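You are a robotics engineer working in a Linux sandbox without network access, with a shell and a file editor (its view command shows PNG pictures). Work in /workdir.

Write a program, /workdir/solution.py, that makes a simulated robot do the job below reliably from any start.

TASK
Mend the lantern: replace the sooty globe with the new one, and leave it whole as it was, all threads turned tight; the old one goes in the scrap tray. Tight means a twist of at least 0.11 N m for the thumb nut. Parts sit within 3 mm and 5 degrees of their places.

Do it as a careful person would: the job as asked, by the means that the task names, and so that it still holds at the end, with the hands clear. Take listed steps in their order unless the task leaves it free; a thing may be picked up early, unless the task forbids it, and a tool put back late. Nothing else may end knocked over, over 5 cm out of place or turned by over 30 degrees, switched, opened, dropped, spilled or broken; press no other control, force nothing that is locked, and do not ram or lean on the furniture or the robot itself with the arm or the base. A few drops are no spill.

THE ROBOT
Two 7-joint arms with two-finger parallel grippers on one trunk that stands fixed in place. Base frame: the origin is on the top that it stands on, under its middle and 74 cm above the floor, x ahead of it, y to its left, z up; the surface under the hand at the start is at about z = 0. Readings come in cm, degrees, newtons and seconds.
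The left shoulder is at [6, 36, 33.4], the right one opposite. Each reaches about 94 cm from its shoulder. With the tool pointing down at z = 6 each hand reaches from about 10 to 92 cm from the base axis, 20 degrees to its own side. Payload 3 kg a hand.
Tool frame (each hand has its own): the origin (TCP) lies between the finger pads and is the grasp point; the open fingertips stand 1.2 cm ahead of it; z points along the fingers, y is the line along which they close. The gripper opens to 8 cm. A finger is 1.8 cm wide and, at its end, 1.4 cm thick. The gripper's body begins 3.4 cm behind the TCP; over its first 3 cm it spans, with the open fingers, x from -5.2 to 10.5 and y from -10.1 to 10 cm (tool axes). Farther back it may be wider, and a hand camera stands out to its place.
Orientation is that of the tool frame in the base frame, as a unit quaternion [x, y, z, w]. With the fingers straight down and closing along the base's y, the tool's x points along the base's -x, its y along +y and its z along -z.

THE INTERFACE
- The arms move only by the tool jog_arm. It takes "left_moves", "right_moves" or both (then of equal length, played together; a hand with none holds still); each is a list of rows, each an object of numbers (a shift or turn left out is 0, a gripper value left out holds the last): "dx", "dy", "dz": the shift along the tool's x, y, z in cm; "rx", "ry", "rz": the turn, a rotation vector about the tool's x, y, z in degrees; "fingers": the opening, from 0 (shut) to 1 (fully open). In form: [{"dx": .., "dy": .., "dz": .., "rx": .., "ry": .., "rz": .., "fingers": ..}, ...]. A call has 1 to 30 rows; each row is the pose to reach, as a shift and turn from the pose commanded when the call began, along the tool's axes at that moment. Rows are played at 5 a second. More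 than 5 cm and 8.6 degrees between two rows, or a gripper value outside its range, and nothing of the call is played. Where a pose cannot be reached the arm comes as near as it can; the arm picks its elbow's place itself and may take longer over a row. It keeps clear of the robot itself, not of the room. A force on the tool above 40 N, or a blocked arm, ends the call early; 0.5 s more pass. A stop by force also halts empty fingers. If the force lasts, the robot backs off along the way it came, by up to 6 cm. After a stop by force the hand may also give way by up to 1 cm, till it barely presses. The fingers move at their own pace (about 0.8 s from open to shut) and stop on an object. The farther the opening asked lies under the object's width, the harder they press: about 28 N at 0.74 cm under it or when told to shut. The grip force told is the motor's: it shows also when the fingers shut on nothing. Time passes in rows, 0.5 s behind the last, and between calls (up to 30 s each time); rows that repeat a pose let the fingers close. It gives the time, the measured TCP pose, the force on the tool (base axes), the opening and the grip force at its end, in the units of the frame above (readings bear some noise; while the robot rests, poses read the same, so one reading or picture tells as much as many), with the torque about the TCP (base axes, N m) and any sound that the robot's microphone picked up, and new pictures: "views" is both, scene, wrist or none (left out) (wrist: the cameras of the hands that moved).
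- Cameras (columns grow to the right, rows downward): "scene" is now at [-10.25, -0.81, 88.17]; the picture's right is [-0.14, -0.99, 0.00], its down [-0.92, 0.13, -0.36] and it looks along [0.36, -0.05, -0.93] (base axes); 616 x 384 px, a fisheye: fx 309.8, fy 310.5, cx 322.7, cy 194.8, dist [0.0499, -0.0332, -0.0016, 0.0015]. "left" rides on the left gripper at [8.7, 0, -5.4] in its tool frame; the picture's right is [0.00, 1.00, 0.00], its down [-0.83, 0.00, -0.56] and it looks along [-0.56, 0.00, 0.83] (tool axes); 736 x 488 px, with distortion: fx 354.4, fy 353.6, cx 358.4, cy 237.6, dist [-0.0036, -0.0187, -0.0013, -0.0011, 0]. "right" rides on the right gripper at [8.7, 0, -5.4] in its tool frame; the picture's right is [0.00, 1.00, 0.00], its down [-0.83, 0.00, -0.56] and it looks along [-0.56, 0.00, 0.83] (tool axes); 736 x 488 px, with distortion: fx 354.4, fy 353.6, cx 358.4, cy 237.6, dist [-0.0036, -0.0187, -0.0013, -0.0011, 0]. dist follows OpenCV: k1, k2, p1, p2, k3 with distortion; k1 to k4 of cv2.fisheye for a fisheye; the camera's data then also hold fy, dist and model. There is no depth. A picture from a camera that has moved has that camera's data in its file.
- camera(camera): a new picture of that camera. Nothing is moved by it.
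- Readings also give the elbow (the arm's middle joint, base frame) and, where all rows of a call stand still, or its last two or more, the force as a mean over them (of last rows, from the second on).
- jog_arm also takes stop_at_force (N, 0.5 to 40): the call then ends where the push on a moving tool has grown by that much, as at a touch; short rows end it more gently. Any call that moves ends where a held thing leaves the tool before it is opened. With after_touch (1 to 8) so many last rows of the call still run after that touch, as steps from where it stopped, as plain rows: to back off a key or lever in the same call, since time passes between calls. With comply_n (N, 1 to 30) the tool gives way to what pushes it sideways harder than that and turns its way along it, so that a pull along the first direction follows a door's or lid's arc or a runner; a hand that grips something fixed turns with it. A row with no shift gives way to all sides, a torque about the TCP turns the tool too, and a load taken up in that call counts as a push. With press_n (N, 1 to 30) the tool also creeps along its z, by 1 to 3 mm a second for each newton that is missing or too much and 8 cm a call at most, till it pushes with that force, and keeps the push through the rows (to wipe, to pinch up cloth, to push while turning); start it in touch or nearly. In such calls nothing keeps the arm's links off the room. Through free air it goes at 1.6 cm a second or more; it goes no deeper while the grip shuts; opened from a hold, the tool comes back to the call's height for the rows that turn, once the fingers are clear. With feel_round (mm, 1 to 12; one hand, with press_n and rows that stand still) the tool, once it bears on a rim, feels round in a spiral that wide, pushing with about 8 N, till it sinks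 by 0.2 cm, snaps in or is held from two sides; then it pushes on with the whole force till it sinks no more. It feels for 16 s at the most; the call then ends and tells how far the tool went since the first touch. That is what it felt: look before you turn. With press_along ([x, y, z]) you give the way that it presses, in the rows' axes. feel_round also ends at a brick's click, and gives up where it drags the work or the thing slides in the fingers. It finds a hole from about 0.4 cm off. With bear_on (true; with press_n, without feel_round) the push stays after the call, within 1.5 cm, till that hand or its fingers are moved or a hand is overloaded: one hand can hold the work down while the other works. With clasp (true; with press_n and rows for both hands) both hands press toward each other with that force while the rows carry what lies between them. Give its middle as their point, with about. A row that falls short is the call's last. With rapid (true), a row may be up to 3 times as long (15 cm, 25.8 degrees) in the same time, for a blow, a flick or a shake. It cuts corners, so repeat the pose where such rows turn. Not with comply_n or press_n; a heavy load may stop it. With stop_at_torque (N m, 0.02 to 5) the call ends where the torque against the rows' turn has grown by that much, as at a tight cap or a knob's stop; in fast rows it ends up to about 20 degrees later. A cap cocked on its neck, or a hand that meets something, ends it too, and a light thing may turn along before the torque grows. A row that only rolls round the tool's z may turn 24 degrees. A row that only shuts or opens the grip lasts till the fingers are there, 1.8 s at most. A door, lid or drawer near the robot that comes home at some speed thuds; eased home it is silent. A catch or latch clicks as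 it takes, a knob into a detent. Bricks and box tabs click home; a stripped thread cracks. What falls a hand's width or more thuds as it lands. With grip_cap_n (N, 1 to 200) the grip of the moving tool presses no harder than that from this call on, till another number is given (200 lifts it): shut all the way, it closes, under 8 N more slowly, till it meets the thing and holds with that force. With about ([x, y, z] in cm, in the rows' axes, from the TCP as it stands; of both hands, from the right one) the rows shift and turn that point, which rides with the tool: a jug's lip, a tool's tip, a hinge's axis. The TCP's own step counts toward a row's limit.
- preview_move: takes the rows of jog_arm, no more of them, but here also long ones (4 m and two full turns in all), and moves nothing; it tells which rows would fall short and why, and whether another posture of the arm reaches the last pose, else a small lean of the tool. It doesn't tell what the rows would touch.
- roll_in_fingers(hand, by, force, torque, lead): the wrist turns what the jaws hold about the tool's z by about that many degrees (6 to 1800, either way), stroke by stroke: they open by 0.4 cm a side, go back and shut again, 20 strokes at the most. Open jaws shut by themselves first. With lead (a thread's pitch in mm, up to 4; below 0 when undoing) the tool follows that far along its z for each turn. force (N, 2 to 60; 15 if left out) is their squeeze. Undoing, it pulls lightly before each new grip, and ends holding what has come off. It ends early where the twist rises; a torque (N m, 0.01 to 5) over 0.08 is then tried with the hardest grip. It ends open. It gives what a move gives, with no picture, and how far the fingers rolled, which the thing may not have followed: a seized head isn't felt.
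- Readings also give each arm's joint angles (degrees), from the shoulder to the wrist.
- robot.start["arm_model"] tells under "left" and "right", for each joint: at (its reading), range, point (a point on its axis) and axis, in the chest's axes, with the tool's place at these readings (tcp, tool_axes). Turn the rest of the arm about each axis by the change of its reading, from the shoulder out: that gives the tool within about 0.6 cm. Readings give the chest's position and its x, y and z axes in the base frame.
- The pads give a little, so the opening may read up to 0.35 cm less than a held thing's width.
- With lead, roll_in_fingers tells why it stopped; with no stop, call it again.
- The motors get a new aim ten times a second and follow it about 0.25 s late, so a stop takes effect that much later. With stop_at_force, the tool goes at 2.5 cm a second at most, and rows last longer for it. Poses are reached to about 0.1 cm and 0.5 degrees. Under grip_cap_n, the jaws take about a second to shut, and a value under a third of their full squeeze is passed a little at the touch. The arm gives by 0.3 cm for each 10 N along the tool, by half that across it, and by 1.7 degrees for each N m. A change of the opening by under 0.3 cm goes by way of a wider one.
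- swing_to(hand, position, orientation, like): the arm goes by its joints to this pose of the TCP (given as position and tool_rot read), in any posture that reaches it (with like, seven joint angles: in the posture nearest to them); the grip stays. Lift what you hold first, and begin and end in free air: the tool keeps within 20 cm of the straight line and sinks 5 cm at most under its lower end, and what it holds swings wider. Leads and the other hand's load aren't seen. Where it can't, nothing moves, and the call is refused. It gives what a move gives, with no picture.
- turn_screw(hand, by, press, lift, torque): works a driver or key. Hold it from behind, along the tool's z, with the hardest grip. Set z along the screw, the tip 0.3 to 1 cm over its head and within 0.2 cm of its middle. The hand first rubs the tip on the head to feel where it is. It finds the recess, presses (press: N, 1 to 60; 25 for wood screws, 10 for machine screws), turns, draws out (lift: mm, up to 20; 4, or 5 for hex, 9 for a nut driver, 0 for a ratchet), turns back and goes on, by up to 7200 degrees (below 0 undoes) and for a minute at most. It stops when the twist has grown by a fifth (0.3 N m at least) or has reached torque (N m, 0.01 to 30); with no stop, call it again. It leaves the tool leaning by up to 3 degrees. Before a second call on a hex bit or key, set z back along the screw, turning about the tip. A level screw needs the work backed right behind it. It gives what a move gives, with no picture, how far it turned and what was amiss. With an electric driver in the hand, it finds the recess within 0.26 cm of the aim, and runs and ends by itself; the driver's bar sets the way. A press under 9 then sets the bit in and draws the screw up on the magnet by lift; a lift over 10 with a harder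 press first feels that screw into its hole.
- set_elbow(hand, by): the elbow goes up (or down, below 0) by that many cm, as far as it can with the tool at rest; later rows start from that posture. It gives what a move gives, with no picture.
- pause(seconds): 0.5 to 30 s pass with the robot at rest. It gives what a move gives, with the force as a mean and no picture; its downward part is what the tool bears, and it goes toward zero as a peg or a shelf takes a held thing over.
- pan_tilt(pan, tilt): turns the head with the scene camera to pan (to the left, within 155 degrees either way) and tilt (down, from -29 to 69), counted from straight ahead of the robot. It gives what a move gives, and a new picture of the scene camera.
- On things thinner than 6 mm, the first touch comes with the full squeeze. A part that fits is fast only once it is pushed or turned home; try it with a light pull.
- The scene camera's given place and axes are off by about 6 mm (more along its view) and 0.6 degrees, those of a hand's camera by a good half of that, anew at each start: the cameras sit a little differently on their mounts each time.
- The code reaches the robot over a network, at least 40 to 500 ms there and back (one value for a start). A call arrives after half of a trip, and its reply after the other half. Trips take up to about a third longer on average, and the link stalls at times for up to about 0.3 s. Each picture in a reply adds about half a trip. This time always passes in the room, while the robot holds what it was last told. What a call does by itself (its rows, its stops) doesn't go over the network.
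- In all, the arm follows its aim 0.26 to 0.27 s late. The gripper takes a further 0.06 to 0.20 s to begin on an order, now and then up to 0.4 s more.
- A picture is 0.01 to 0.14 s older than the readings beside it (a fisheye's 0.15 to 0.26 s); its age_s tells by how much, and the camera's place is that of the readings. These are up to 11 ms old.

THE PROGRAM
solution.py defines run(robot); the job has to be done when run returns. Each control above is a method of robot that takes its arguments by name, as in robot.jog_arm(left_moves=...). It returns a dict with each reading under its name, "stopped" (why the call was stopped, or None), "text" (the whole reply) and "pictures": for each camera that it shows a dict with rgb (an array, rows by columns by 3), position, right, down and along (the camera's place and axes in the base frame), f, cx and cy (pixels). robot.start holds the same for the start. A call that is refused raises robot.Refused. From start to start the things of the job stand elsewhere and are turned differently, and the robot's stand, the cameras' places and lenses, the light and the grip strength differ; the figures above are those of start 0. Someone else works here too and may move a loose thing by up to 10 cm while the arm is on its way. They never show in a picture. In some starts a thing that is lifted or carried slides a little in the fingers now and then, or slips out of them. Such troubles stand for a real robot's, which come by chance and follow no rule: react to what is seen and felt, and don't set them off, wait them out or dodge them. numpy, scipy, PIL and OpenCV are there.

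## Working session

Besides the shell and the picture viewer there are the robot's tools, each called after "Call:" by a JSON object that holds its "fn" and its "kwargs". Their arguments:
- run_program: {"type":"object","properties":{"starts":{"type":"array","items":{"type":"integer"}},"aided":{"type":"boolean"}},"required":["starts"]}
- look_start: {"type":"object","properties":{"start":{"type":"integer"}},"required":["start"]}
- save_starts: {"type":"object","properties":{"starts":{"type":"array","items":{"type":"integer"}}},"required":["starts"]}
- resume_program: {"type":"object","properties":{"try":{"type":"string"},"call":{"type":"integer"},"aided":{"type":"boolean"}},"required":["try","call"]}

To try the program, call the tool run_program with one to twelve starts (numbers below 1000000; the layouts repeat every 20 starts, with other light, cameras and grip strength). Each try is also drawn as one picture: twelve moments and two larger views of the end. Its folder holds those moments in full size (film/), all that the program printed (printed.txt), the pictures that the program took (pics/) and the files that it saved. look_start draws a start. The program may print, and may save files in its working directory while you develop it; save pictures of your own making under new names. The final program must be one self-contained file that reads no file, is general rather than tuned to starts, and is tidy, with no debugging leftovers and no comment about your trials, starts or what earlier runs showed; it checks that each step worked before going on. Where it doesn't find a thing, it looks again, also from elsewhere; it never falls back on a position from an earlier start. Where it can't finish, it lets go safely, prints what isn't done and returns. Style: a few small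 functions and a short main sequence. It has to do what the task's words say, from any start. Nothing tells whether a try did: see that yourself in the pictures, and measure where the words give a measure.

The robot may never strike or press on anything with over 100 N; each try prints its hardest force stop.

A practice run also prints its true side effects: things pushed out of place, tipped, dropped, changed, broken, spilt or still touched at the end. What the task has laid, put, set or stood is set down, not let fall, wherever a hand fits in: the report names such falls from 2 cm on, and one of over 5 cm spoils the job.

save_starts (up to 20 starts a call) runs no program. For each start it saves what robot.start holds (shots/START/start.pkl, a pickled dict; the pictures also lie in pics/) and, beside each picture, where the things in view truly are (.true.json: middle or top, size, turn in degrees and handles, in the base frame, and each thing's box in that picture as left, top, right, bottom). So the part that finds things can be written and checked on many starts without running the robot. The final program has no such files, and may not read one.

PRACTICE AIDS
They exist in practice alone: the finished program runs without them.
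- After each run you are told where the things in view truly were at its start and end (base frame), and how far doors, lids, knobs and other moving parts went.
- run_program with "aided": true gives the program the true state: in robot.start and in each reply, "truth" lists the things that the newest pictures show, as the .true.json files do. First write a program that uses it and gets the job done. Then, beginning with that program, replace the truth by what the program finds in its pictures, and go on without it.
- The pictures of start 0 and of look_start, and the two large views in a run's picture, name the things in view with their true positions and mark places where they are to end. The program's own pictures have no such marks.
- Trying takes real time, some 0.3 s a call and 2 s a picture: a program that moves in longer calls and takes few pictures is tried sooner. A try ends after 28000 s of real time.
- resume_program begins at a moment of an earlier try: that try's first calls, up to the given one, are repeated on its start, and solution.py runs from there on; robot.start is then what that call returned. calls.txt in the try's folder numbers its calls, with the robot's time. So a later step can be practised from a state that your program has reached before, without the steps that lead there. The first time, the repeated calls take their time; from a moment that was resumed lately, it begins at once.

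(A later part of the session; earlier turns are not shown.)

```bash
cd /workdir; cat dev/p2_plan.py dev/p3_arm.py
```

```text
# ---------------------------------------------------------------- room for the arms

TRAVEL = 36.0
PARKED = np.array([-130.0, 10, 50, 90, 0, 80, 0])
# Balls (x, y, z, radius in the tool frame) that cover the hand, its camera and, last, the fingers.
HAND = np.array(
    [(0, y, z, r) for y in (-7.6, -5, -2.5, 0, 2.5, 5, 7.6) for z, r in ((-5.6, 2.4), (-8.0, 2.8))]
    + [(9.8, 0, -7.2, 2.5), (6.5, 0, -8.7, 1.3), (-4.0, 0, -6.3, 2.0), (-4.0, 0, -8.5, 2.0)]
    + [(0, y, -12.5, 3.0) for y in (-6.5, 6.5)] + [(0, 0, z, 4.8) for z in (-14, -19, -24)]
    + [(0, y, -2.0, 1.4) for y in (-5.3, 5.3)])


def post(xy, radius, top):
    return xy[0], xy[1], 0.0, 0.0, 0.0, radius, -10.0, top


def block(xy, heading, half, top, bottom=-10.0):
    return xy[0], xy[1], np.radians(heading), half[0], half[1], 0.0, bottom, top


MAST = [post((0, 0), 5.3, 9), block((-2, 0), 0, (9.4, 3), 11, 9), post((-1.5, 0), 3.5, 25), post((-6, 0), 5, 55)]
FIXED = MAST + [solid for y in (-36, 36) for solid in (post((6, y), 6.3, 27), post((6, y), 7.5, 9), block((-1, y), 0, (9, 9.5), 7))]


def distance(points, solids):
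    x, y, heading, half_x, half_y, radius, bottom, top = np.array(solids).T
    dx, dy, z = points[..., :1] - x, points[..., 1:2] - y, points[..., 2:]
    u = np.abs(dx * np.cos(heading) + dy * np.sin(heading)) - half_x
    v = np.abs(dy * np.cos(heading) - dx * np.sin(heading)) - half_y
    flat = np.hypot(np.maximum(u, 0), np.maximum(v, 0)) - radius
    return np.hypot(np.maximum(flat, 0), np.maximum(np.maximum(z - top, bottom - z), 0)).min(-1)


def tool_axes(heading, lean=0.0):
    """The fingers point down, or lean by that much with the camera on top; they close level."""
    return turn(UP, heading) @ np.diag([-1.0, 1.0, -1.0]) @ turn([0, 1.0, 0], lean)


class Chain:
    """The kinematics of one arm, for many sets of joint angles at once."""

    def __init__(self, model, chest):
        self.zero = np.array(model["at"])
        self.low, self.high = np.array(model["range"]).T
        self.points = np.array(model["point"]) + chest
        self.axes = np.array(model["axis"]) / np.linalg.norm(model["axis"], axis=1, keepdims=True)
        self.tcp = np.array(model["tcp"]) + chest
        self.tool = Rotation.from_matrix(np.array(model["tool_axes"]).T).as_matrix()
        self.side = np.sign(self.points[0, 1])
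        self.other_arm = self.balls(PARKED[None])[0][0, :7] * [1, -1, 1]

    def forward(self, q):
        rot, shift = np.tile(np.eye(3), (len(q), 1, 1)), np.zeros((len(q), 3))
        points, axes = [], []
        for j in range(7):
            points.append(rot @ self.points[j] + shift)
            axes.append(rot @ self.axes[j])
            rot = rot @ turn(self.axes[j], q[:, j] - self.zero[j])
            shift = points[-1] - rot @ self.points[j]
        return rot @ self.tcp + shift, rot @ self.tool, np.stack(points, 1), np.stack(axes, 1)

    def solve(self, q, position, axes, rounds):
        for _ in range(rounds):
            tcp, rot, points, joints = self.forward(q)
            error = np.hstack([(position - tcp) / 30, Rotation.from_matrix(axes @ rot.transpose(0, 2, 1)).as_rotvec()])
            jacobian = np.concatenate([np.cross(joints, tcp[:, None] - points) / 30, joints], 2)
            damped = jacobian.transpose(0, 2, 1) @ jacobian + 1e-3 * np.eye(6)
            step = np.degrees(jacobian @ np.linalg.solve(damped, error[..., None]))[..., 0]
            q = np.clip(q + step / np.maximum(1, np.abs(step).max(1, keepdims=True) / 25), self.low, self.high)
        return q, np.linalg.norm(error, axis=1) < 0.005

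    def balls(self, q):
        """Centres and radii of balls that cover the upper arm (7), the forearm (9) and the hand."""
        tcp, rot, p, a = self.forward(q)
        forearm, out = -self.side * a[:, 4], -self.side * a[:, 5]
        links = [(p[:, 1] + k * a[:, 1], 6.0) for k in (-7, 7)]
        links += [(p[:, 1] + k * (p[:, 2] - p[:, 1]), 6.0) for k in (0.3, 0.55, 0.8)]
        links += [(p[:, 3] + k * a[:, 3], 5.7) for k in (-6, 6)]
        links += [(p[:, 4] - k * forearm, 5.7) for k in (33, 27, 21)]
        links += [(p[:, 4] - k * forearm + 8 * out, 4.5) for k in (16, 11, 5.5, 0)]
        links += [(p[:, 4] + k * out, 5.2) for k in (0, 5)]
        hand = tcp[:, None] + HAND[:, :3] @ rot.transpose(0, 2, 1)
        return np.hstack([np.stack([c for c, _ in links], 1), hand]), np.r_[[r for _, r in links], HAND[:, 3]]

    def clearance(self, q, solids):
        centres, radii = self.balls(q)
        to_things = distance(centres[:, 7:], solids + FIXED) - radii[7:]
        to_table = centres[:, 7:-2, 2] - radii[7:-2] + 2
        to_itself = np.linalg.norm(centres[:, 14:, None] - centres[:, None, :4], axis=3) - radii[14:, None] - radii[:4]
        to_other = np.linalg.norm(centres[:, 7:, None] - self.other_arm, axis=3) - radii[7:, None] - 9
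        return np.min([to_things.min(1), to_table.min(1), to_itself.min((1, 2)), to_other.min((1, 2))], 0)

    def postures(self, station, lean, solids, spin=False):
        """Ways to come straight down to the station, the roomiest first: (room, tool axes, joints at the top).

        With spin the wrist must have room for a whole turn.
        """
        bearing = np.degrees(np.arctan2(station[1] - self.points[0, 1], station[0] - self.points[0, 0]))
        rolls = np.arange(-60.0, -20, 10) if spin else np.arange(-220.0, 135, 10)
        swivel, roll = [g.ravel() for g in np.meshgrid([0, -30, 30, -70, 70], rolls)]
        q = np.tile([0.0, 15, 0, 115, 0, 50, 0], (len(roll), 1))
        q[:, 0], q[:, 2], q[:, 6] = swivel - self.side * bearing, -swivel, roll
        axes, room = tool_axes(bearing + self.side * roll, lean), np.full(len(q), 6.0)
        for k, z in enumerate(np.linspace(station[2], TRAVEL, int((TRAVEL - station[2]) / 4) + 2)):
            q, solved = self.solve(q, at(station, z), axes, 5 if k else 26)
            margin = np.minimum(q - self.low, self.high - q)
            margin[:, 3] = 2 * np.minimum(margin[:, 3], q[:, 3] - 30)
            room = np.where(solved, np.minimum(room, margin.min(1) / 4), -10)
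            for extra in range(0, 360 if spin else 1, 45):
                room = np.minimum(room, self.clearance(q + extra * np.eye(7)[6], solids))
        room -= (np.abs(q[:, 2]) + np.abs(q[:, 4]) + np.abs(q[:, 6] + 45) / 4) / 200
        return [(room[i], axes[i], q[i]) for i in np.argsort(-room)[:12]]


# ---------------------------------------------------------------- the arms

# seat: height of the foot on the lantern; catch: height at which it can hang up on its way there;
# grip: height of the TCP over the foot; opening, squeeze and width are those of the fingers.
Part = namedtuple("Part", "radius height seat catch grip opening squeeze width leans")
PARTS = {
    "nut": Part(1.3, 1.53, 19.3, 20.7, 1.8, 4.6, 200, 2.52, (0,)),
    "hood": Part(3.7, 3.24, 16.1, 19.85, 3.1, 5.5, 20, 3.12, (0,)),
    "sooty globe": Part(2.8, 6.2, 10.4, 11.3, 5.2, 8.0, 15, 5.5, (45, 58)),
    "new globe": Part(2.8, 6.2, 10.4, 11.3, 5.2, 8.0, 15, 5.5, (45, 58)),
}

GIVE = 0.04


class Setback(Exception):
    """A step went wrong and may be tried again."""


class Arm:
    """One arm: its readings, its camera, the part that it holds (load) and the pose last commanded (aim).

    The aim is reckoned from the moves and, in free air, drawn a little toward the readings so that it can't drift.
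    """

    def __init__(self, robot, name):
        self.robot, self.name = robot, name
        self.chain = Chain(robot.start["arm_model"][name], np.array(robot.start["chest position"]))
        self.mount, self.load, self.lean = np.zeros(6), None, 0
        self.read(robot.start)
        self.aim = self.position, self.axes

    def read(self, reply):
        self.position, quaternion, self.force, self.moment, self.joints, self.width = [
            np.array(reply[f"{self.name}_{key}"], float)
            for key in ("position", "tool_rot", "force", "moment", "joint angles", "width")]
        self.axes, self.parked = Rotation.from_quat(quaternion).as_matrix(), False
        self.stopped = bool(reply["stopped"])

    def check_load(self):
        if self.load and self.width < PARTS[self.load].width - 0.6:
            name, self.load = self.load, None
            raise Setback(f"the {name} is no longer between the fingers")

    def view(self):
        return View(self.robot.camera(camera=self.name)["pictures"][self.name], self.mount)

    def jog(self, moves, fingers=None, **options):
        """Play rows of (shift, turn) along the tool's axes; tells whether the last one was reached."""
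        rows = [dict(zip(("dx", "dy", "dz", "rx", "ry", "rz"), map(float, move))) for move in moves]
        if fingers is not None:
            rows[0]["fingers"] = fingers / 8
        reply = self.robot.jog_arm(**{f"{self.name}_moves": rows}, **options)
        self.read(reply)
        arrived = not self.stopped and "out of reach" not in reply["text"]
        position, axes = self.aim[0] + self.aim[1] @ moves[-1][:3], self.aim[1] @ turn(moves[-1][3:], 1.0)
        share = 1.0 if not arrived else 0.3 if np.any(moves) and abs(self.force[2]) < 2.5 else 0.0
        self.aim = position + share * (self.position - position), axes @ turn(spin_between(axes, self.axes), share)
        self.check_load()
        return arrived

    def glide(self, position, axes=None, step=3.0, **options):
        """Go straight to a pose, by so many cm a row."""
        axes = self.aim[1] if axes is None else axes
        while True:
            shift = self.aim[1].T @ (position - self.aim[0])
            spin = spin_between(self.aim[1], axes)
            count = int(max(np.linalg.norm(shift) / step, np.linalg.norm(spin) / 7)) + 1
            shares = np.minimum(np.arange(1, count + 2) / count, 1)
            arrived = self.jog(np.outer(shares[:30], np.r_[shift, spin]), **options)
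            if not arrived or count < 30:
                return arrived

    def move(self, position, axes=None, **options):
        if not self.glide(position, axes, **options):
            raise Setback(f"the {self.name} hand was stopped on its way")

    def roll(self, degrees, step=22.0, **options):
        count = int(abs(degrees) / step) + 1
        shares = np.minimum(np.arange(1, count + 2) / count, 1)
        return self.jog(np.outer(shares, [0, 0, 0, 0, 0, degrees]), **options)

    def bear_down(self, force):
        """Press on what the fingers grip with about that force, by the give of the arm."""
        self.jog(np.outer([0.5, 1, 1], [0, 0, GIVE * (force - self.force[2]), 0, 0, 0]))

    def roll_room(self, way):
        """How far the wrist may still roll clockwise (way 1) or back (way -1), seen from behind."""
        limit = self.chain.high[6] if way * self.chain.side < 0 else self.chain.low[6]
        return max(abs(limit - self.joints[6]) - 20, 0)

    def open(self, width):
        self.load = None
        self.jog(np.zeros((1, 6)), fingers=width)

    def close_on(self, name):
        self.jog(np.zeros((2, 6)), fingers=0, grip_cap_n=PARTS[name].squeeze)
        if abs(self.width - PARTS[name].width) > 0.4:
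            raise Setback(f"the fingers closed to {self.width:.1f} cm, not on the {name}")

    def rise(self):
        if self.position[2] < TRAVEL - 2:
            self.glide(at(self.aim[0], TRAVEL))

    def swing(self, position, axes, joints):
        try:
            self.read(self.robot.swing_to(hand=self.name, position=position.tolist(), like=joints.tolist(),
                                          orientation=Rotation.from_matrix(axes).as_quat().tolist()))
        except self.robot.Refused:
            return False
        self.aim = (self.position, self.axes) if self.stopped else (position, axes)
        self.check_load()
        return not self.stopped

    def can_sink(self, depth):
        shifts = np.outer(np.linspace(0.1, 1, 10), self.aim[1].T @ (-depth * UP))
        rows = [dict(zip(("dx", "dy", "dz"), map(float, shift))) for shift in shifts]
        return self.robot.preview_move(**{f"{self.name}_moves": rows})["text"].startswith("every row")

    def park(self):
        if not self.parked:
            self.rise()
            position, axes = self.chain.forward(PARKED[None])[:2]
            self.parked = self.swing(position[0], axes[0], PARKED)
```

```bash
cd /workdir; cat dev/p4_bench.py dev/p5_job.py
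```

```text
# ---------------------------------------------------------------- what is where

LEAST_SCORE = {"leaflet": 0.4, "tray": 0.45, "lantern": 0.22, "nut": 0.55, "hood": 0.35, "sooty globe": 0.5, "new globe": 0.5}
LEAST_SEEN = {"lantern": 0.1, "nut": 0.4, "hood": 0.3, "sooty globe": 0.22, "new globe": 0.3}
STANDING, SEATED = np.diag([1.0, 1.0, 0, 0, 0]), np.diag([0.5, 0.5, 0.3, 0, 0])
TRAY_FLOOR = 0.4


def upright(place):
    return np.r_[place, 0.0, 0.0]


def pinpoint(view, name, places, spread):
    """The exact pose of a round thing that is at one of the close-set places, and the share of it that is seen."""
    guess = upright(places[scan_round(view, name, places, 0.2).argmax()])
    poses, seen = fit([view], [(name, guess, spread)])
    return poses[0], seen[0]


class Bench:
    """The places (middles of the feet) of the things as last seen. A thing that is held or lost has none."""

    def __init__(self, robot):
        self.robot, self.arms = robot, [Arm(robot, "left"), Arm(robot, "right")]
        self.place, self.heading, self.overview = {}, {}, None

    def mounted(self):
        return [name for name in PARTS if name in self.place and self.place[name][2] > 5]

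    def in_tray(self, place):
        inner = block(self.place["tray"], self.heading["tray"], (4.2, 3.2), 3) if "tray" in self.place else None
        return bool(inner) and distance(place, [inner]) == 0

    def note(self, name, place):
        self.place[name] = place
        if name == "lantern":
            self.place.update({part: at(place, self.place[part][2]) for part in self.mounted()})

    def solids_of(self, name):
        place = self.place.get(name)
        if place is None:
            return []
        if name == "lantern":
            return [post(place, 5.5, 7.5), post(place, 3.4, 11.5), post(place, 1, 20.8)]
        if name == "tray":
            return [block(place, self.heading[name], (6.5, 5.5), 3)]
        if name == "leaflet":
            back = turn(UP, self.heading[name])[:, 1]
            return [block(place + back * k / 4, self.heading[name], (21, 9.7 - k / 4), 9 + k) for k in (0, 9, 18)]
        return [post(place, PARTS[name].radius, place[2] + PARTS[name].height)]

    def solids(self, target=None):
        """What a hand must keep clear of on its way to the target; of the lantern as a target, the canister."""
        if target == "lantern" or target in self.mounted():
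            others = set(self.place) - {"lantern", *self.mounted()}
            return self.solids_of("lantern")[:1] + [solid for name in others for solid in self.solids_of(name)]
        return [solid for name in self.place if name != target for solid in self.solids_of(name)]

    def hidden(self, view, name, points):
        """Whether something else stands between the camera and each point."""
        screens = {"leaflet": [], "lantern": ["leaflet"]}.get(name, ["leaflet", "lantern", *self.mounted()])
        solids = FIXED + [solid for screen in screens for solid in self.solids_of(screen)]
        shares = np.minimum(np.arange(0, 26, 2.0)[:, None] / (view.eye[2] - points[:, None, 2:]), 1)
        return distance(points[:, None] + (view.eye - points)[:, None] * shares, solids).min(1) <= 0

    def candidates(self, view, name, step):
        """Places to look at: round the thing's last place or, if it has none, all over the table."""
        seats = np.zeros((0, 3))
        if name in PARTS and "lantern" in self.place and view.mount.any():
            seats = at(self.place["lantern"], PARTS[name].seat) + np.outer(np.arange(7 if name == "nut" else 1), 0.1 * UP)
        if name in self.mounted():
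            return seats
        places = grid(at(self.place[name], 0), 14, step) if name in self.place else grid((40, 0, 0), 45, step)
        places = places[~self.hidden(view, name, places + UP * (PARTS[name].height if name in PARTS else 3))]
        return places if name in self.place else np.vstack([places, seats])

    def sight(self, view, name):
        """Look for a thing in a view and note its place; tells whether it shows."""
        step = PANELS[name].step if name in PANELS else 0.35 if name == "nut" else 0.6
        places = self.candidates(view, name, step)
        if len(places) == 0:
            return False
        scores, headings = scan_panel(view, name, places) if name in PANELS else (scan_round(view, name, places, step), None)
        best = scores.argmax()
        place = places[best]
        if scores[best] < LEAST_SCORE[name]:
            return False
        if name in PANELS:
            self.heading[name] = headings[best]
        elif view.mount.any():
            if place[2] > 5:
                pose, seen = pinpoint(view, name, grid(place, 0.1, 0.1), SEATED)
            else:
                floor = TRAY_FLOOR if name in PARTS and self.in_tray(place) else 0
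                pose, seen = pinpoint(view, name, grid(at(place, floor), 1.2, 0.1), STANDING)
            if seen < LEAST_SEEN[name]:
                return False
            place = pose[:3]
        self.note(name, place)
        return True

    def observe(self, arm, name):
        """Make sure with a hand's camera that a thing is about where it was, and note its exact place."""
        view = arm.view()
        for thing in ["lantern"] * (name in self.mounted()) + [name]:
            if not self.sight(view, thing):
                del self.place[thing]
                raise Setback(f"the {thing} isn't where it was")
        return view

    def is_bare_table(self, spot):
        """Whether the overview shows the table's own colour all round the spot."""
        table = np.nanmedian(self.overview.shade(grid((30, 5, 0), 20, 2), PALE))
        return (np.abs(self.overview.shade(grid(spot, 5, 2.5), PALE) - table) < 1.3).all()


# ---------------------------------------------------------------- getting there

def lookouts(bench):
    """Views of the table, from ever other places."""
    for arm in bench.arms:
        if arm.mount.any() and not arm.parked:
            arm.rise()
            yield arm.view()
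        arm.park()
    for pan, tilt in ((0, 66), (25, 62), (-25, 62)):
        bench.robot.pan_tilt(pan=pan, tilt=tilt)
        view = View(bench.robot.camera(camera="scene")["pictures"]["scene"])
        bench.overview = bench.overview or view
        yield view
    for arm in bench.arms:
        for x, y in ((42, 14), (26, 0), (46, 34), (26, -16)):
            room, axes, joints = arm.chain.postures(at((x, y * arm.chain.side), TRAVEL), 35, bench.solids())[0]
            if room > 0 and arm.swing(at((x, y * arm.chain.side), TRAVEL), axes, joints):
                yield arm.view()
        arm.park()


def find(bench, *names):
    """Find those of the things whose places aren't known."""
    names = ("leaflet", "lantern", "tray") + names
    views = lookouts(bench)
    while missing := [name for name in names if name not in bench.place]:
        view = next(views, None)
        if view is None:
            raise LookupError(f"the {missing[0]} can't be found")
        for name in dict.fromkeys(names):
            if name == "leaflet" and view.picture["model"] != "fisheye" and name in bench.place:
                continue
            bench.sight(view, name)


def choose_arm(bench, part, stations, spin=False):
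    """The arm and lean with the most room at all the stations, each (thing, place of the TCP)."""
    options = []
    for arm in (arm for arm in bench.arms if arm.mount.any()):
        for lean in part.leans:
            rooms = [arm.chain.postures(place, lean, bench.solids(thing), spin)[0][0] for thing, place in stations]
            merit = min(rooms) + 0.5 * (not arm.parked) - (lean - part.leans[0]) / 30 - 20 * (rooms[0] < -0.5)
            options.append((merit, arm, lean))
    _, arm, lean = max(options, key=lambda option: option[0])
    for other in bench.arms:
        if other is not arm:
            other.park()
    return arm, lean


def go_over(bench, arm, thing, station, spin=False):
    """Swing to the height of travel over the station, in a posture that reaches straight down to it, if any does."""
    arm.rise()
    postures = arm.chain.postures(station, arm.lean, bench.solids(thing), spin)
    return any(room > -0.5 and arm.swing(at(station, TRAVEL), axes, joints) and arm.can_sink(TRAVEL - station[2])
               for room, axes, joints in postures)


def approach(bench, arm, thing, depth, heights, spin=False, back=0.0):
    """Come down over a thing, looking from each height (and so far back), and follow it if it was moved."""
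    for _ in range(3):
        planned = at(bench.place[thing], depth)
        if not go_over(bench, arm, thing, planned, spin):
            raise Setback(f"the {arm.name} arm finds no way down to the {thing}")
        for height in heights:
            arm.glide(at(bench.place[thing], height) + back * np.cross(arm.aim[1][:, 1], UP))
            bench.observe(arm, thing)
            if np.linalg.norm(at(bench.place[thing], depth) - planned) > 3:
                break
        else:
            return
    raise Setback(f"the {thing} doesn't stay in its place")


def calibrate(bench, arm):
    """Find how the hand's camera sits on its mount, from views of the lantern at several heights and headings."""
    approach(bench, arm, "lantern", 21, [TRAVEL], spin=False)
    names, views, axes = ("lantern", "hood", "nut"), [], arm.aim[1]
    way = 1 if arm.roll_room(1) > arm.roll_room(-1) else -1
    for heading, height in ((0, TRAVEL), (25, 30), (50, 27), (0, 24.5)):
        arm.move(at(bench.place["lantern"], height), axes @ turn(UP, way * heading))
        views.append(arm.view())
        if len(views) == 1:
            bench.note("lantern", at(pinpoint(views[0], "hood", grid(bench.place["hood"], 3, 0.1), STANDING)[0], 0))
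            poses = [upright(bench.place[name]) for name in names]
        things = [(name, pose, SEATED if name == "nut" else STANDING) for name, pose in zip(names, poses)]
        poses, seen = fit(views, things, (24, 12, 6, 3), mount_spread=0.4)
    if any(share < LEAST_SEEN[name] for name, share in zip(names, seen)):
        raise Setback("the views of the lantern don't agree")
    arm.mount = views[0].mount
    bench.note("lantern", poses[0, :3])


def free_spots(bench, arm, part):
    """Places on the bare table, well away from everything, that the arm reaches with ease; the best first."""
    spots = grid((38, 5, 0), 33, 3)
    spots = spots[np.abs(spots[:, 0] - 38) <= 18]
    merit = np.minimum(distance(spots + UP, bench.solids() + FIXED), 12)
    merit -= 0.1 * np.linalg.norm(spots - bench.place["lantern"], axis=1)
    merit -= 0.15 * np.abs(np.linalg.norm(spots[:, :2] - arm.chain.points[0, :2], axis=1) - 50)
    merit -= 0.5 * np.maximum(30 - np.linalg.norm(spots[:, :2] - arm.chain.points[0, :2] * [1, -1], axis=1), 0)
    for spot in filter(bench.is_bare_table, spots[np.argsort(-merit)[:60]]):
        if arm.chain.postures(spot + UP * part.grip, arm.lean, bench.solids())[0][0] > 2.5:
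            yield spot


# ---------------------------------------------------------------- handling the parts

HOVER = 22.7


def reach_for(bench, name, goal=None):
    """Bring the open fingers of the best arm round a part that is to go to the goal."""
    part = PARTS[name]
    spin = name == "nut" and name in bench.mounted()
    stations = [(name, bench.place[name] + UP * part.grip)]
    if goal:
        stations.append((goal, at(bench.place[goal], part.grip + (part.seat if goal == "lantern" else TRAY_FLOOR))))
    arm, arm.lean = choose_arm(bench, part, stations, spin)
    arm.open(8)
    depth = bench.place[name][2] + part.grip
    approach(bench, arm, name, depth, np.linspace(TRAVEL, depth + 4.5, 2 if depth > 10 else 3), spin)
    if part.opening < 8:
        arm.open(part.opening)
    arm.move(bench.place[name] + UP * (part.grip + 3))
    arm.move(bench.place[name] + UP * part.grip, step=0.4, stop_at_force=4)
    return arm


def lift(bench, arm, name):
    """Draw the gripped part straight up till it is free of the lantern or the table."""
    clear = 21.2 - bench.place[name][2] if name in bench.mounted() else 1.0
    arm.load, place = name, bench.place.pop(name)
    if not arm.glide(arm.aim[0] + UP * clear, step=0.4, stop_at_force=2.5):
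        arm.glide(place + UP * PARTS[name].grip, step=0.2, stop_at_force=4)
        arm.load, bench.place[name] = None, place
        raise Setback(f"the {name} doesn't come free")


def pose_in_hand(arm):
    """Look at the held part; gives the tool axes that set it upright and its foot's offset from the TCP then."""
    name, across = arm.load, arm.axes[:, 1]
    ahead, grip = np.cross(across, UP), PARTS[name].grip
    places = arm.position - UP * grip + grid((0, 0, 0), 1.2, 0.1) @ np.array([ahead, UP, across])
    slides = [upright(0.3 * ahead), upright(0.3 * UP), upright(0.1 * across)]
    pivots = [np.r_[np.radians(k) * grip * np.cross(UP, axis), k * axis[:2]] for k, axis in ((5, across), (0.3, ahead))]
    pose, seen = pinpoint(arm.view(), name, places, np.array(slides + pivots * (len(SHAPES[name]) > 1)).T)
    if seen < LEAST_SEEN[name]:
        raise Setback(f"the {name} doesn't show upright between the fingers")
    level = tilt_of(pose).T
    return level @ arm.axes, level @ (pose[:3] - arm.position)


def let_go(bench, arm, place):
    name = arm.load
    arm.open(PARTS[name].opening)
    bench.place[name] = place
    arm.move(arm.aim[0] + UP * 5, step=1.5)
    bench.observe(arm, name)


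def set_down(bench, arm, spot):
    """Lower the held part till it touches down on the spot, and let go."""
    part = PARTS[arm.load]
    arm.move(spot + UP * (part.grip + 4))
    axes, offset = pose_in_hand(arm)
    arm.move(spot + UP * 3.2 - offset, axes)
    if arm.glide(spot + UP * 0.5 - offset, step=0.4, stop_at_force=3):
        arm.glide(spot - UP * 0.8 - offset, step=0.1, stop_at_force=2.5)
    if not arm.stopped or abs(arm.position[2] + offset[2] - spot[2]) > 1.2:
        raise Setback(f"the {arm.load} doesn't touch down where it should")
    let_go(bench, arm, spot)


def set_aside(bench, arm):
    part = PARTS[arm.load]
    for spot in free_spots(bench, arm, part):
        if go_over(bench, arm, None, spot + UP * part.grip):
            return set_down(bench, arm, spot)
    raise Setback("there is no free place on the table")


def measure_axis(bench, arm):
    """Fix the lantern's axis from two sides, with the tool pointing down."""
    quarter = 90 if arm.roll_room(1) > arm.roll_room(-1) else -90
    views = [arm.view()]
    arm.roll(quarter)
    views.append(arm.view())
    arm.roll(-quarter)
    (pose,), (seen,) = fit(views, [("lantern", upright(bench.place["lantern"]), STANDING)])
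    if seen < LEAST_SEEN["lantern"]:
        raise Setback("the lantern doesn't show clearly")
    bench.note("lantern", pose[:3])


def thread_on(bench, arm):
    """Get the held part past the edge that it can catch on; gives its foot's offset from the TCP.

    Where it catches, it is lifted and tried again a hair to the side.
    """
    part = PARTS[arm.load]
    for tries in (3, 8, 16):
        arm.move(at(bench.place["lantern"], HOVER + part.grip), step=1)
        axes, offset = pose_in_hand(arm)
        for k in range(tries):
            aim = bench.place["lantern"] - offset + 0.035 * np.sqrt(k) * turn(UP, 137.5 * k)[:, 0]
            if k == 0:
                arm.move(aim + UP * (HOVER - 1), axes)
            arm.move(aim + UP * (part.catch + 0.3), step=0.4, stop_at_force=4)
            if arm.glide(aim + UP * (part.catch - 0.4), step=0.1, stop_at_force=2):
                return offset
    raise Setback(f"the {arm.load} doesn't go onto the lantern")


def seat(bench, arm):
    """Lower the held part into its place on the lantern, and let go."""
    name, part = arm.load, PARTS[arm.load]
    approach(bench, arm, "lantern", part.seat + part.grip, [TRAVEL, HOVER + part.grip])
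    if arm.lean == 0:
        measure_axis(bench, arm)
    offset = thread_on(bench, arm)
    rest, aim = THREAD_START if name == "nut" else part.seat, arm.aim[0] + offset
    if arm.glide(at(aim, min(aim[2], rest + 0.4)) - offset, step=0.25, stop_at_force=4):
        arm.glide(at(aim, rest - 0.5) - offset, step=0.08, stop_at_force=3)
    if abs(arm.position[2] + offset[2] - rest) > 0.3:
        raise Setback(f"the {name} doesn't sink home")
    let_go(bench, arm, at(bench.place["lantern"], rest))


# ---------------------------------------------------------------- the thumb nut

THREAD_START = 19.9
TIGHT = 0.16


def regrip_nut(bench, arm, way):
    """Wind the open hand back for a stroke that way, centre it on the nut and grip; gives the nut's height."""
    if arm.force[2] > 2.5:
        arm.bear_down(0)
    arm.open(4.2)
    arm.roll(-way * arm.roll_room(-way))
    pose, seen = pinpoint(arm.view(), "nut", grid(bench.place["nut"], 0.6, 0.1), SEATED)
    if seen < LEAST_SEEN["nut"]:
        del bench.place["nut"]
        raise Setback("the nut isn't between the fingers")
    bench.note("lantern", at(pose, 0))
    bench.note("nut", pose[:3])
    heading = np.degrees(np.arctan2(-arm.aim[1][1, 0], -arm.aim[1][0, 0]))
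    arm.move(pose[:3] + UP * PARTS["nut"].grip, tool_axes(heading))
    arm.close_on("nut")
    return pose[2]


def unscrew(bench, arm):
    """Turn the nut till it rises no more. Bearing down on it keeps the lantern from turning along."""
    last = -np.inf
    for _ in range(16):
        height = regrip_nut(bench, arm, -1)
        if height > THREAD_START - 0.08 and height - last < 0.04:
            return
        arm.bear_down(13 if last < 0 else 5)
        if last < 0:
            arm.roll(-45, step=3)
        arm.roll(-arm.roll_room(-1))
        last = height
    raise Setback("the nut doesn't come off its thread")


def snug_up(arm, force):
    """Turn on by small steps while bearing down; tells whether the twist came to hold at TIGHT."""
    twists = [0.0]
    for _ in range(10):
        if arm.force[2] < force - 3:
            arm.bear_down(force)
        arm.roll(3, step=2)
        twists.append(arm.moment[2])
        if np.mean(twists[-2:]) > TIGHT:
            return True
    return False


def screw_tight(bench, arm):
    """Run the nut down, slowly near its seat, and tighten it."""
    forces = [13, 16, 20]
    for _ in range(20):
        near = regrip_nut(bench, arm, 1) < PARTS["nut"].seat + 0.13
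        arm.bear_down(8)
        while arm.roll_room(1) > 25 and not arm.stopped:
            arm.roll(min(arm.roll_room(1) - 15, 160 if near else 360), step=6 if near else 22, stop_at_torque=0.09)
        if arm.stopped and snug_up(arm, forces.pop(0)):
            return arm.bear_down(0)
        if not forces:
            break
    raise Setback("the nut doesn't get tight")


# ---------------------------------------------------------------- the job

def look_over(bench, name):
    """Calibrate the camera of each hand that gets to the lantern."""
    for arm, other in zip(bench.arms, bench.arms[::-1]):
        if not arm.mount.any() and arm.chain.postures(at(bench.place[name], 21), 0, bench.solids(name))[0][0] > 0:
            other.park()
            calibrate(bench, arm)
    if not any(arm.mount.any() for arm in bench.arms):
        raise LookupError("no hand gets to the lantern")


def take_off(bench, name):
    """Take the nut or the hood off the lantern and set it on the table."""
    if name in bench.mounted():
        arm = reach_for(bench, name)
        if name == "nut":
            unscrew(bench, arm)
        else:
            arm.close_on(name)
        lift(bench, arm, name)
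        set_aside(bench, arm)


def scrap(bench, name):
    if not bench.in_tray(bench.place[name]):
        arm = reach_for(bench, name, "tray")
        arm.close_on(name)
        lift(bench, arm, name)
        approach(bench, arm, "tray", TRAY_FLOOR + PARTS[name].grip, [TRAVEL], back=10)
        arm.move(at(bench.place["tray"], TRAVEL))
        set_down(bench, arm, at(bench.place["tray"], TRAY_FLOOR))
        arm.rise()
        bench.observe(arm, "tray")
        if not bench.in_tray(bench.place[name]):
            raise Setback(f"the {name} isn't in the tray")


def put_on(bench, name):
    if name not in bench.mounted():
        arm = reach_for(bench, name, "lantern")
        arm.close_on(name)
        lift(bench, arm, name)
        seat(bench, arm)


def tighten(bench, name):
    put_on(bench, name)
    arm = reach_for(bench, name)
    screw_tight(bench, arm)
    arm.load = name
    let_go(bench, arm, bench.place[name])
    if abs(bench.place[name][2] - PARTS[name].seat) > 0.15:
        raise Setback("the nut has bound short of its seat")


def free_hands(bench):
    """Put down what is held, open the fingers and lift the hands clear."""
    for arm in bench.arms:
        if arm.load:
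            set_aside(bench, arm)
        if not arm.parked:
            arm.open(8)
            arm.rise()


def carry_out(bench, step, name):
    """Do a step; after a setback free the hands, look for what is lost and try again."""
    for _ in range(6):
        try:
            free_hands(bench)
            find(bench, name)
            return step(bench, name)
        except Setback as reason:
            print(f"Setback: {reason}.")
    raise LookupError("it went wrong too often")


STEPS = [
    ("look the lantern over", look_over, "lantern"),
    ("take the thumb nut off", take_off, "nut"),
    ("take the hood off", take_off, "hood"),
    ("put the sooty globe in the scrap tray", scrap, "sooty globe"),
    ("set the new globe in", put_on, "new globe"),
    ("put the hood back", put_on, "hood"),
    ("screw the thumb nut tight", tighten, "nut"),
]


def run(robot):
    bench, done = Bench(robot), 0
    try:
        find(bench)
        bench.place.update({name: at(bench.place["lantern"], PARTS[name].seat) for name in ("sooty globe", "hood", "nut")})
        find(bench, "new globe")
        for _, step, name in STEPS:
            carry_out(bench, step, name)
            done += 1
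        print("The lantern is mended.")
    except LookupError as reason:
        print(f"Giving up, as {reason}. Not done: {', '.join(words for words, _, _ in STEPS[done:])}.")
    for _ in range(3):
        try:
            free_hands(bench)
            for arm in bench.arms:
                arm.park()
        except Setback as reason:
            print(f"Setback: {reason}.")
```

```bash
cd /workdir; cat dev/tail.py
```

```text
# ======== dev logging
import pickle as _pk, sys as _sys, time as _time
np.set_printoptions(suppress=True, precision=2, linewidth=250)
_NAMES = {'lantern': 'gas lantern', 'nut': 'thumb nut', 'tray': 'scrap tray'}
_LOG = dict(views=[], events=[]); _STATE = dict(clock=0, truth={}, calls=0)
class _Robot:
    def __init__(self, r): self._r = r; self.start = r.start; self.Refused = r.Refused
    def __getattr__(self, k):
        def call(**kw):
            _STATE['calls'] += 1
            try: rep = getattr(self._r, k)(**kw)
            except self.Refused as e:
                print('   refused', k, e); raise
            _STATE['clock'] = rep.get('clock', _STATE['clock'])
            if rep.get('pictures') and k == 'camera':
                T = {}
                for o in rep.get('truth') or []: T.setdefault(o['name'], o)
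                _STATE['truth'] = T
                for pic in rep['pictures'].values():
                    pic['id'] = len(_LOG['views']); pic['call'] = _STATE['calls']; pic['truth'] = T; pic['camera'] = kw['camera']
                    q = dict(pic); q['rgb'] = cv2.imencode('.png', pic['rgb'])[1]; _LOG['views'].append(q)
            elif k in ('jog_arm', 'swing_to'):
                n = kw.get('hand') or ('left' if 'left_moves' in kw else 'right')
                f = _sys._getframe(1); names = []
                while f and len(names) < 4:
                    if f.f_code.co_name not in ('jog', 'glide', 'move', '<module>', 'carry_out', 'run', '_run', '<genexpr>', '_run_code'): names.append(f.f_code.co_name)
                    f = f.f_back
                x = [l for l in rep['text'].split('\n') if not l.startswith(('left_', 'right_', 'chest', 'head pan', 'clock')) and 'joints allow' not in l]
                g = lambda key: np.array(rep[f'{n}_{key}'])
                print(f"{_STATE['calls']:3d} {rep['clock']:6.1f} {n[0]} {'<'.join(names[:2]):24s} p{g('position')} F{g('force')} Mz{g('moment')[2]} w{g('width')} g{g('grasp_force')} q7 {g('joint angles')[6]:.0f}", ' | '.join(x)[:160])
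            elif k == 'preview_move' and not rep['text'].startswith('every'): print('   preview', rep['text'][:200])
            return rep
        return call
def _true(view, name):
    o = view.picture.get('truth', {}).get(_NAMES.get(name, name))
    if not o: return None
    if 'foot_top_z' not in o: return np.array([*o['top'][:2], 0])
    return np.array([*o['centre'][:2], o['centre'][2] - o['size'][2] / 2])
_fit = fit
def fit(views, things, *a, **kw):
    m0 = views[0].mount.copy()
    poses, seen = _fit(views, things, *a, **kw)
    _LOG['events'].append(('fit', [v.picture['id'] for v in views], m0, things, (a, kw), poses, seen, _sys._getframe(2).f_code.co_name))
    for t, p, s in zip(things, poses, seen):
        tr = _true(views[-1], t[0]); o = views[-1].picture['truth'].get(_NAMES.get(t[0], t[0]), {})
        print(f"        fit {_sys._getframe(2).f_code.co_name} v{[v.picture['id'] for v in views]} {t[0]} {p} seen {s:.2f}", '' if tr is None else f"err {p[:3] - tr} tilt {o.get('tilt')} yaw {o.get('yaw')}")
    if kw: print('        mount', views[0].mount)
    return poses, seen
_sight, _scan_round, _scan_panel = Bench.sight, scan_round, scan_panel
def scan_round(*a):
    s = _scan_round(*a); _STATE['score'] = s.max(); return s
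def scan_panel(*a):
    s = _scan_panel(*a); _STATE['score'] = s[0].max(); return s
def _sight2(self, view, name):
    before = ({k: v.copy() for k, v in self.place.items()}, dict(self.heading))
    ok = _sight(self, view, name); tr = _true(view, name)
    _LOG['events'].append(('sight', view.picture['id'], view.mount.copy(), name, before, ok, self.place.get(name), _STATE['score']))
    print(f"      sight v{view.picture['id']} call {view.picture['call']} {name} {ok} score {_STATE['score']:.2f} {self.place.get(name)}", '' if tr is None else f"true {tr} tilt {view.picture['truth'][_NAMES.get(name, name)].get('tilt')}")
    return ok
Bench.sight = _sight2
_choose = choose_arm
def choose_arm(bench, part, stations, spin=False):
    arm, lean = _choose(bench, part, stations, spin)
    print('   choose', arm.name, lean, [(t, round(arm.chain.postures(p, lean, bench.solids(t), spin)[0][0], 1)) for t, p in stations])
    return arm, lean
_snug = snug_up
def snug_up(arm, force):
    def truth():
        T = arm.view().picture['truth']
        if T:
            l, n = T['gas lantern'], T['thumb nut']
            print('     TRUTH', l['centre'], l['yaw'], 'nut', n['centre'], n['yaw'], 'rel', (n['yaw'] - l['yaw'] + 180) % 360 - 180)
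    truth(); ok = _snug(arm, force); truth()
    return ok
_run = run
def run(robot):
    t0 = _time.time()
    try: _run(_Robot(robot))
    finally:
        _pk.dump(_LOG, open('log.pkl', 'wb')); print('END clock', _STATE['clock'], 'calls', _STATE['calls'], 'views', len(_LOG['views']), 'cpu', _time.process_time())
```

```bash
cd /workdir; for s in 1 2 3 4 6 7 8 12; do echo "== $s"; grep -n -E "Setback|Giving|mended|choose|TRUTH|END|refused|preview" runs/015_start$s/printed.txt | cut -c1-220; done; ls runs/015_start6 runs/015_start6/film
```

```text
== 1
62:   choose right 0 [('nut', np.float64(6.0))]
170:   choose right 0 [('hood', np.float64(6.0))]
201:   choose right 45 [('sooty globe', np.float64(5.8)), ('tray', np.float64(5.5))]
236:   choose left 45 [('new globe', np.float64(5.8)), ('lantern', np.float64(5.9))]
276:   choose right 0 [('hood', np.float64(6.0)), ('lantern', np.float64(6.0))]
319:   choose right 0 [('nut', np.float64(3.2)), ('lantern', np.float64(6.0))]
360:   choose right 0 [('nut', np.float64(6.0))]
454:     TRUTH [30.5, 20.2, 10.4] -87.0 nut [30.5, 20.2, 20.0] 10.0 rel 97.0
468:     TRUTH [30.6, 20.3, 10.4] -89.0 nut [30.6, 20.3, 20.0] -9.0 rel 80.0
476:The lantern is mended.
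480:END clock 658.5 calls 405 views 75 cpu 50.303142475
== 2
62:   choose right 0 [('nut', np.float64(6.0))]
170:   choose right 0 [('hood', np.float64(6.0))]
202:   choose left 45 [('sooty globe', np.float64(5.9)), ('tray', np.float64(5.7))]
237:   choose right 45 [('new globe', np.float64(4.5)), ('lantern', np.float64(5.9))]
277:   choose left 0 [('hood', np.float64(5.8)), ('lantern', np.float64(6.0))]
323:   choose right 0 [('nut', np.float64(5.4)), ('lantern', np.float64(6.0))]
364:   choose right 0 [('nut', np.float64(6.0))]
445:     TRUTH [35.9, 2.7, 10.4] -96.0 nut [35.9, 2.7, 20.0] 16.0 rel 112.0
457:     TRUTH [36.0, 2.8, 10.4] -99.0 nut [36.0, 2.8, 20.0] -7.0 rel 92.0
465:The lantern is mended.
469:END clock 751.9 calls 394 views 74 cpu 49.816163246
== 3
36:   choose right 0 [('nut', np.float64(1.1))]
136:   choose right 0 [('hood', np.float64(1.6))]
167:   choose right 45 [('sooty globe', np.float64(5.6)), ('tray', np.float64(4.0))]
201:   choose right 45 [('new globe', np.float64(0.2)), ('lantern', np.float64(5.6))]
240:   choose right 0 [('hood', np.float64(5.2)), ('lantern', np.float64(1.5))]
283:   choose right 0 [('nut', np.float64(4.8)), ('lantern', np.float64(1.6))]
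324:   choose right 0 [('nut', np.float64(1.1))]
412:     TRUTH [16.4, 17.1, 10.4] -81.0 nut [16.4, 17.1, 20.0] 125.0 rel -154.0
427:     TRUTH [16.3, 17.2, 10.4] -84.0 nut [16.3, 17.2, 20.0] 107.0 rel -169.0
436:     TRUTH [16.4, 17.2, 10.4] -96.0 nut [16.4, 17.2, 20.0] 95.0 rel -169.0
445:     TRUTH [16.4, 17.4, 10.4] -100.0 nut [16.4, 17.4, 20.0] 90.0 rel -170.0
453:The lantern is mended.
457:END clock 649.8 calls 394 views 72 cpu 42.145253964
== 4
62:   choose right 0 [('nut', np.float64(6.0))]
170:   choose right 0 [('hood', np.float64(6.0))]
201:   choose right 45 [('sooty globe', np.float64(5.8)), ('tray', np.float64(5.6))]
235:   choose right 45 [('new globe', np.float64(5.6)), ('lantern', np.float64(5.8))]
274:   choose right 0 [('hood', np.float64(5.9)), ('lantern', np.float64(6.0))]
317:   choose right 0 [('nut', np.float64(5.2)), ('lantern', np.float64(6.0))]
358:   choose right 0 [('nut', np.float64(6.0))]
447:     TRUTH [26.6, 18.0, 10.4] -65.0 nut [26.6, 18.0, 20.0] 56.0 rel 121.0
461:     TRUTH [26.6, 18.2, 10.4] -69.0 nut [26.6, 18.2, 20.0] 27.0 rel 96.0
469:The lantern is mended.
473:END clock 697.3 calls 398 views 75 cpu 48.052356973
== 6
36:   choose right 0 [('nut', np.float64(2.9))]
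144:   choose right 0 [('hood', np.float64(5.8))]
175:   choose right 45 [('sooty globe', np.float64(5.7)), ('tray', np.float64(5.8))]
209:   choose right 45 [('new globe', np.float64(4.3)), ('lantern', np.float64(5.7))]
248:   choose right 0 [('hood', np.float64(3.0)), ('lantern', np.float64(5.8))]
277:Setback: the hood is no longer between the fingers.
285:   choose right 0 [('hood', np.float64(-10.0)), ('lantern', np.float64(5.8))]
287:Setback: the right arm finds no way down to the hood.
289:   choose right 0 [('hood', np.float64(-10.0)), ('lantern', np.float64(5.8))]
291:Setback: the right arm finds no way down to the hood.
293:   choose right 0 [('hood', np.float64(-10.0)), ('lantern', np.float64(5.8))]
295:Setback: the right arm finds no way down to the hood.
297:   choose right 0 [('hood', np.float64(-10.0)), ('lantern', np.float64(5.8))]
299:Setback: the right arm finds no way down to the hood.
301:   choose right 0 [('hood', np.float64(-10.0)), ('lantern', np.float64(5.8))]
303:Setback: the right arm finds no way down to the hood.
304:Giving up, as it went wrong too often. Not done: put the hood back, screw the thumb nut tight.
307:END clock 473.2 calls 245 views 45 cpu 45.871125192
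== 7
62:   choose right 0 [('nut', np.float64(6.0))]
170:   choose right 0 [('hood', np.float64(6.0))]
201:   choose right 45 [('sooty globe', np.float64(5.9)), ('tray', np.float64(5.9))]
235:   choose right 45 [('new globe', np.float64(5.7)), ('lantern', np.float64(5.9))]
274:   choose right 0 [('hood', np.float64(6.0)), ('lantern', np.float64(6.0))]
317:   choose right 0 [('nut', np.float64(5.2)), ('lantern', np.float64(6.0))]
358:   choose right 0 [('nut', np.float64(6.0))]
447:     TRUTH [24.8, 10.4, 10.4] -100.0 nut [24.8, 10.4, 20.0] 55.0 rel 155.0
460:     TRUTH [24.8, 10.7, 10.4] -105.0 nut [24.8, 10.7, 20.0] 30.0 rel 135.0
468:The lantern is mended.
472:END clock 653.8 calls 397 views 75 cpu 49.503297021
== 8
65:   choose right 0 [('nut', np.float64(6.0))]
172:   choose right 0 [('hood', np.float64(6.0))]
204:   choose left 45 [('sooty globe', np.float64(5.9)), ('tray', np.float64(5.9))]
238:   choose left 45 [('new globe', np.float64(5.8)), ('lantern', np.float64(5.9))]
277:   choose left 0 [('hood', np.float64(5.9)), ('lantern', np.float64(6.0))]
295:Setback: the hood is no longer between the fingers.
302:   choose left 0 [('hood', np.float64(5.9)), ('lantern', np.float64(6.0))]
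348:   choose right 0 [('nut', np.float64(4.0)), ('lantern', np.float64(6.0))]
389:   choose right 0 [('nut', np.float64(6.0))]
479:     TRUTH [40.1, 0.8, 10.4] -117.0 nut [40.1, 0.8, 20.0] 57.0 rel 174.0
492:     TRUTH [40.2, 0.9, 10.4] -121.0 nut [40.2, 0.9, 20.0] 32.0 rel 153.0
501:     TRUTH [40.3, 0.8, 10.4] -126.0 nut [40.3, 0.8, 20.0] 27.0 rel 153.0
509:     TRUTH [40.3, 0.9, 10.4] -127.0 nut [40.4, 0.9, 20.0] 25.0 rel 152.0
517:The lantern is mended.
521:END clock 711.6 calls 440 views 83 cpu 54.748174708
== 12
39:   choose right 0 [('nut', np.float64(2.2))]
139:   choose right 0 [('hood', np.float64(5.7))]
170:   choose right 45 [('sooty globe', np.float64(5.7)), ('tray', np.float64(4.1))]
204:   choose right 45 [('new globe', np.float64(0.4)), ('lantern', np.float64(5.7))]
243:   choose right 0 [('hood', np.float64(5.8)), ('lantern', np.float64(5.7))]
286:   choose right 0 [('nut', np.float64(6.0)), ('lantern', np.float64(5.6))]
327:   choose right 0 [('nut', np.float64(1.9))]
416:     TRUTH [20.9, 20.5, 10.4] -73.0 nut [20.9, 20.5, 20.0] 139.0 rel -148.0
431:     TRUTH [20.7, 20.7, 10.4] -77.0 nut [20.7, 20.7, 20.0] 120.0 rel -163.0
440:     TRUTH [20.7, 20.8, 10.4] -79.0 nut [20.7, 20.8, 20.0] 118.0 rel -163.0
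454:     TRUTH [20.6, 20.9, 10.4] -82.0 nut [20.6, 20.9, 20.0] 100.0 rel -178.0
462:The lantern is mended.
466:END clock 661.4 calls 404 views 73 cpu 40.728704934
runs/015_start6:
calls.txt
film
film.png
log.pkl
pics
printed.txt
solution.py

runs/015_start6/film:
00_0s.png
01_19s.png
02_42s.png
03_67s.png
04_93s.png
05_124s.png
06_156s.png
07_197s.png
08_247s.png
09_310s.png
10_386s.png
11_473s.png
```

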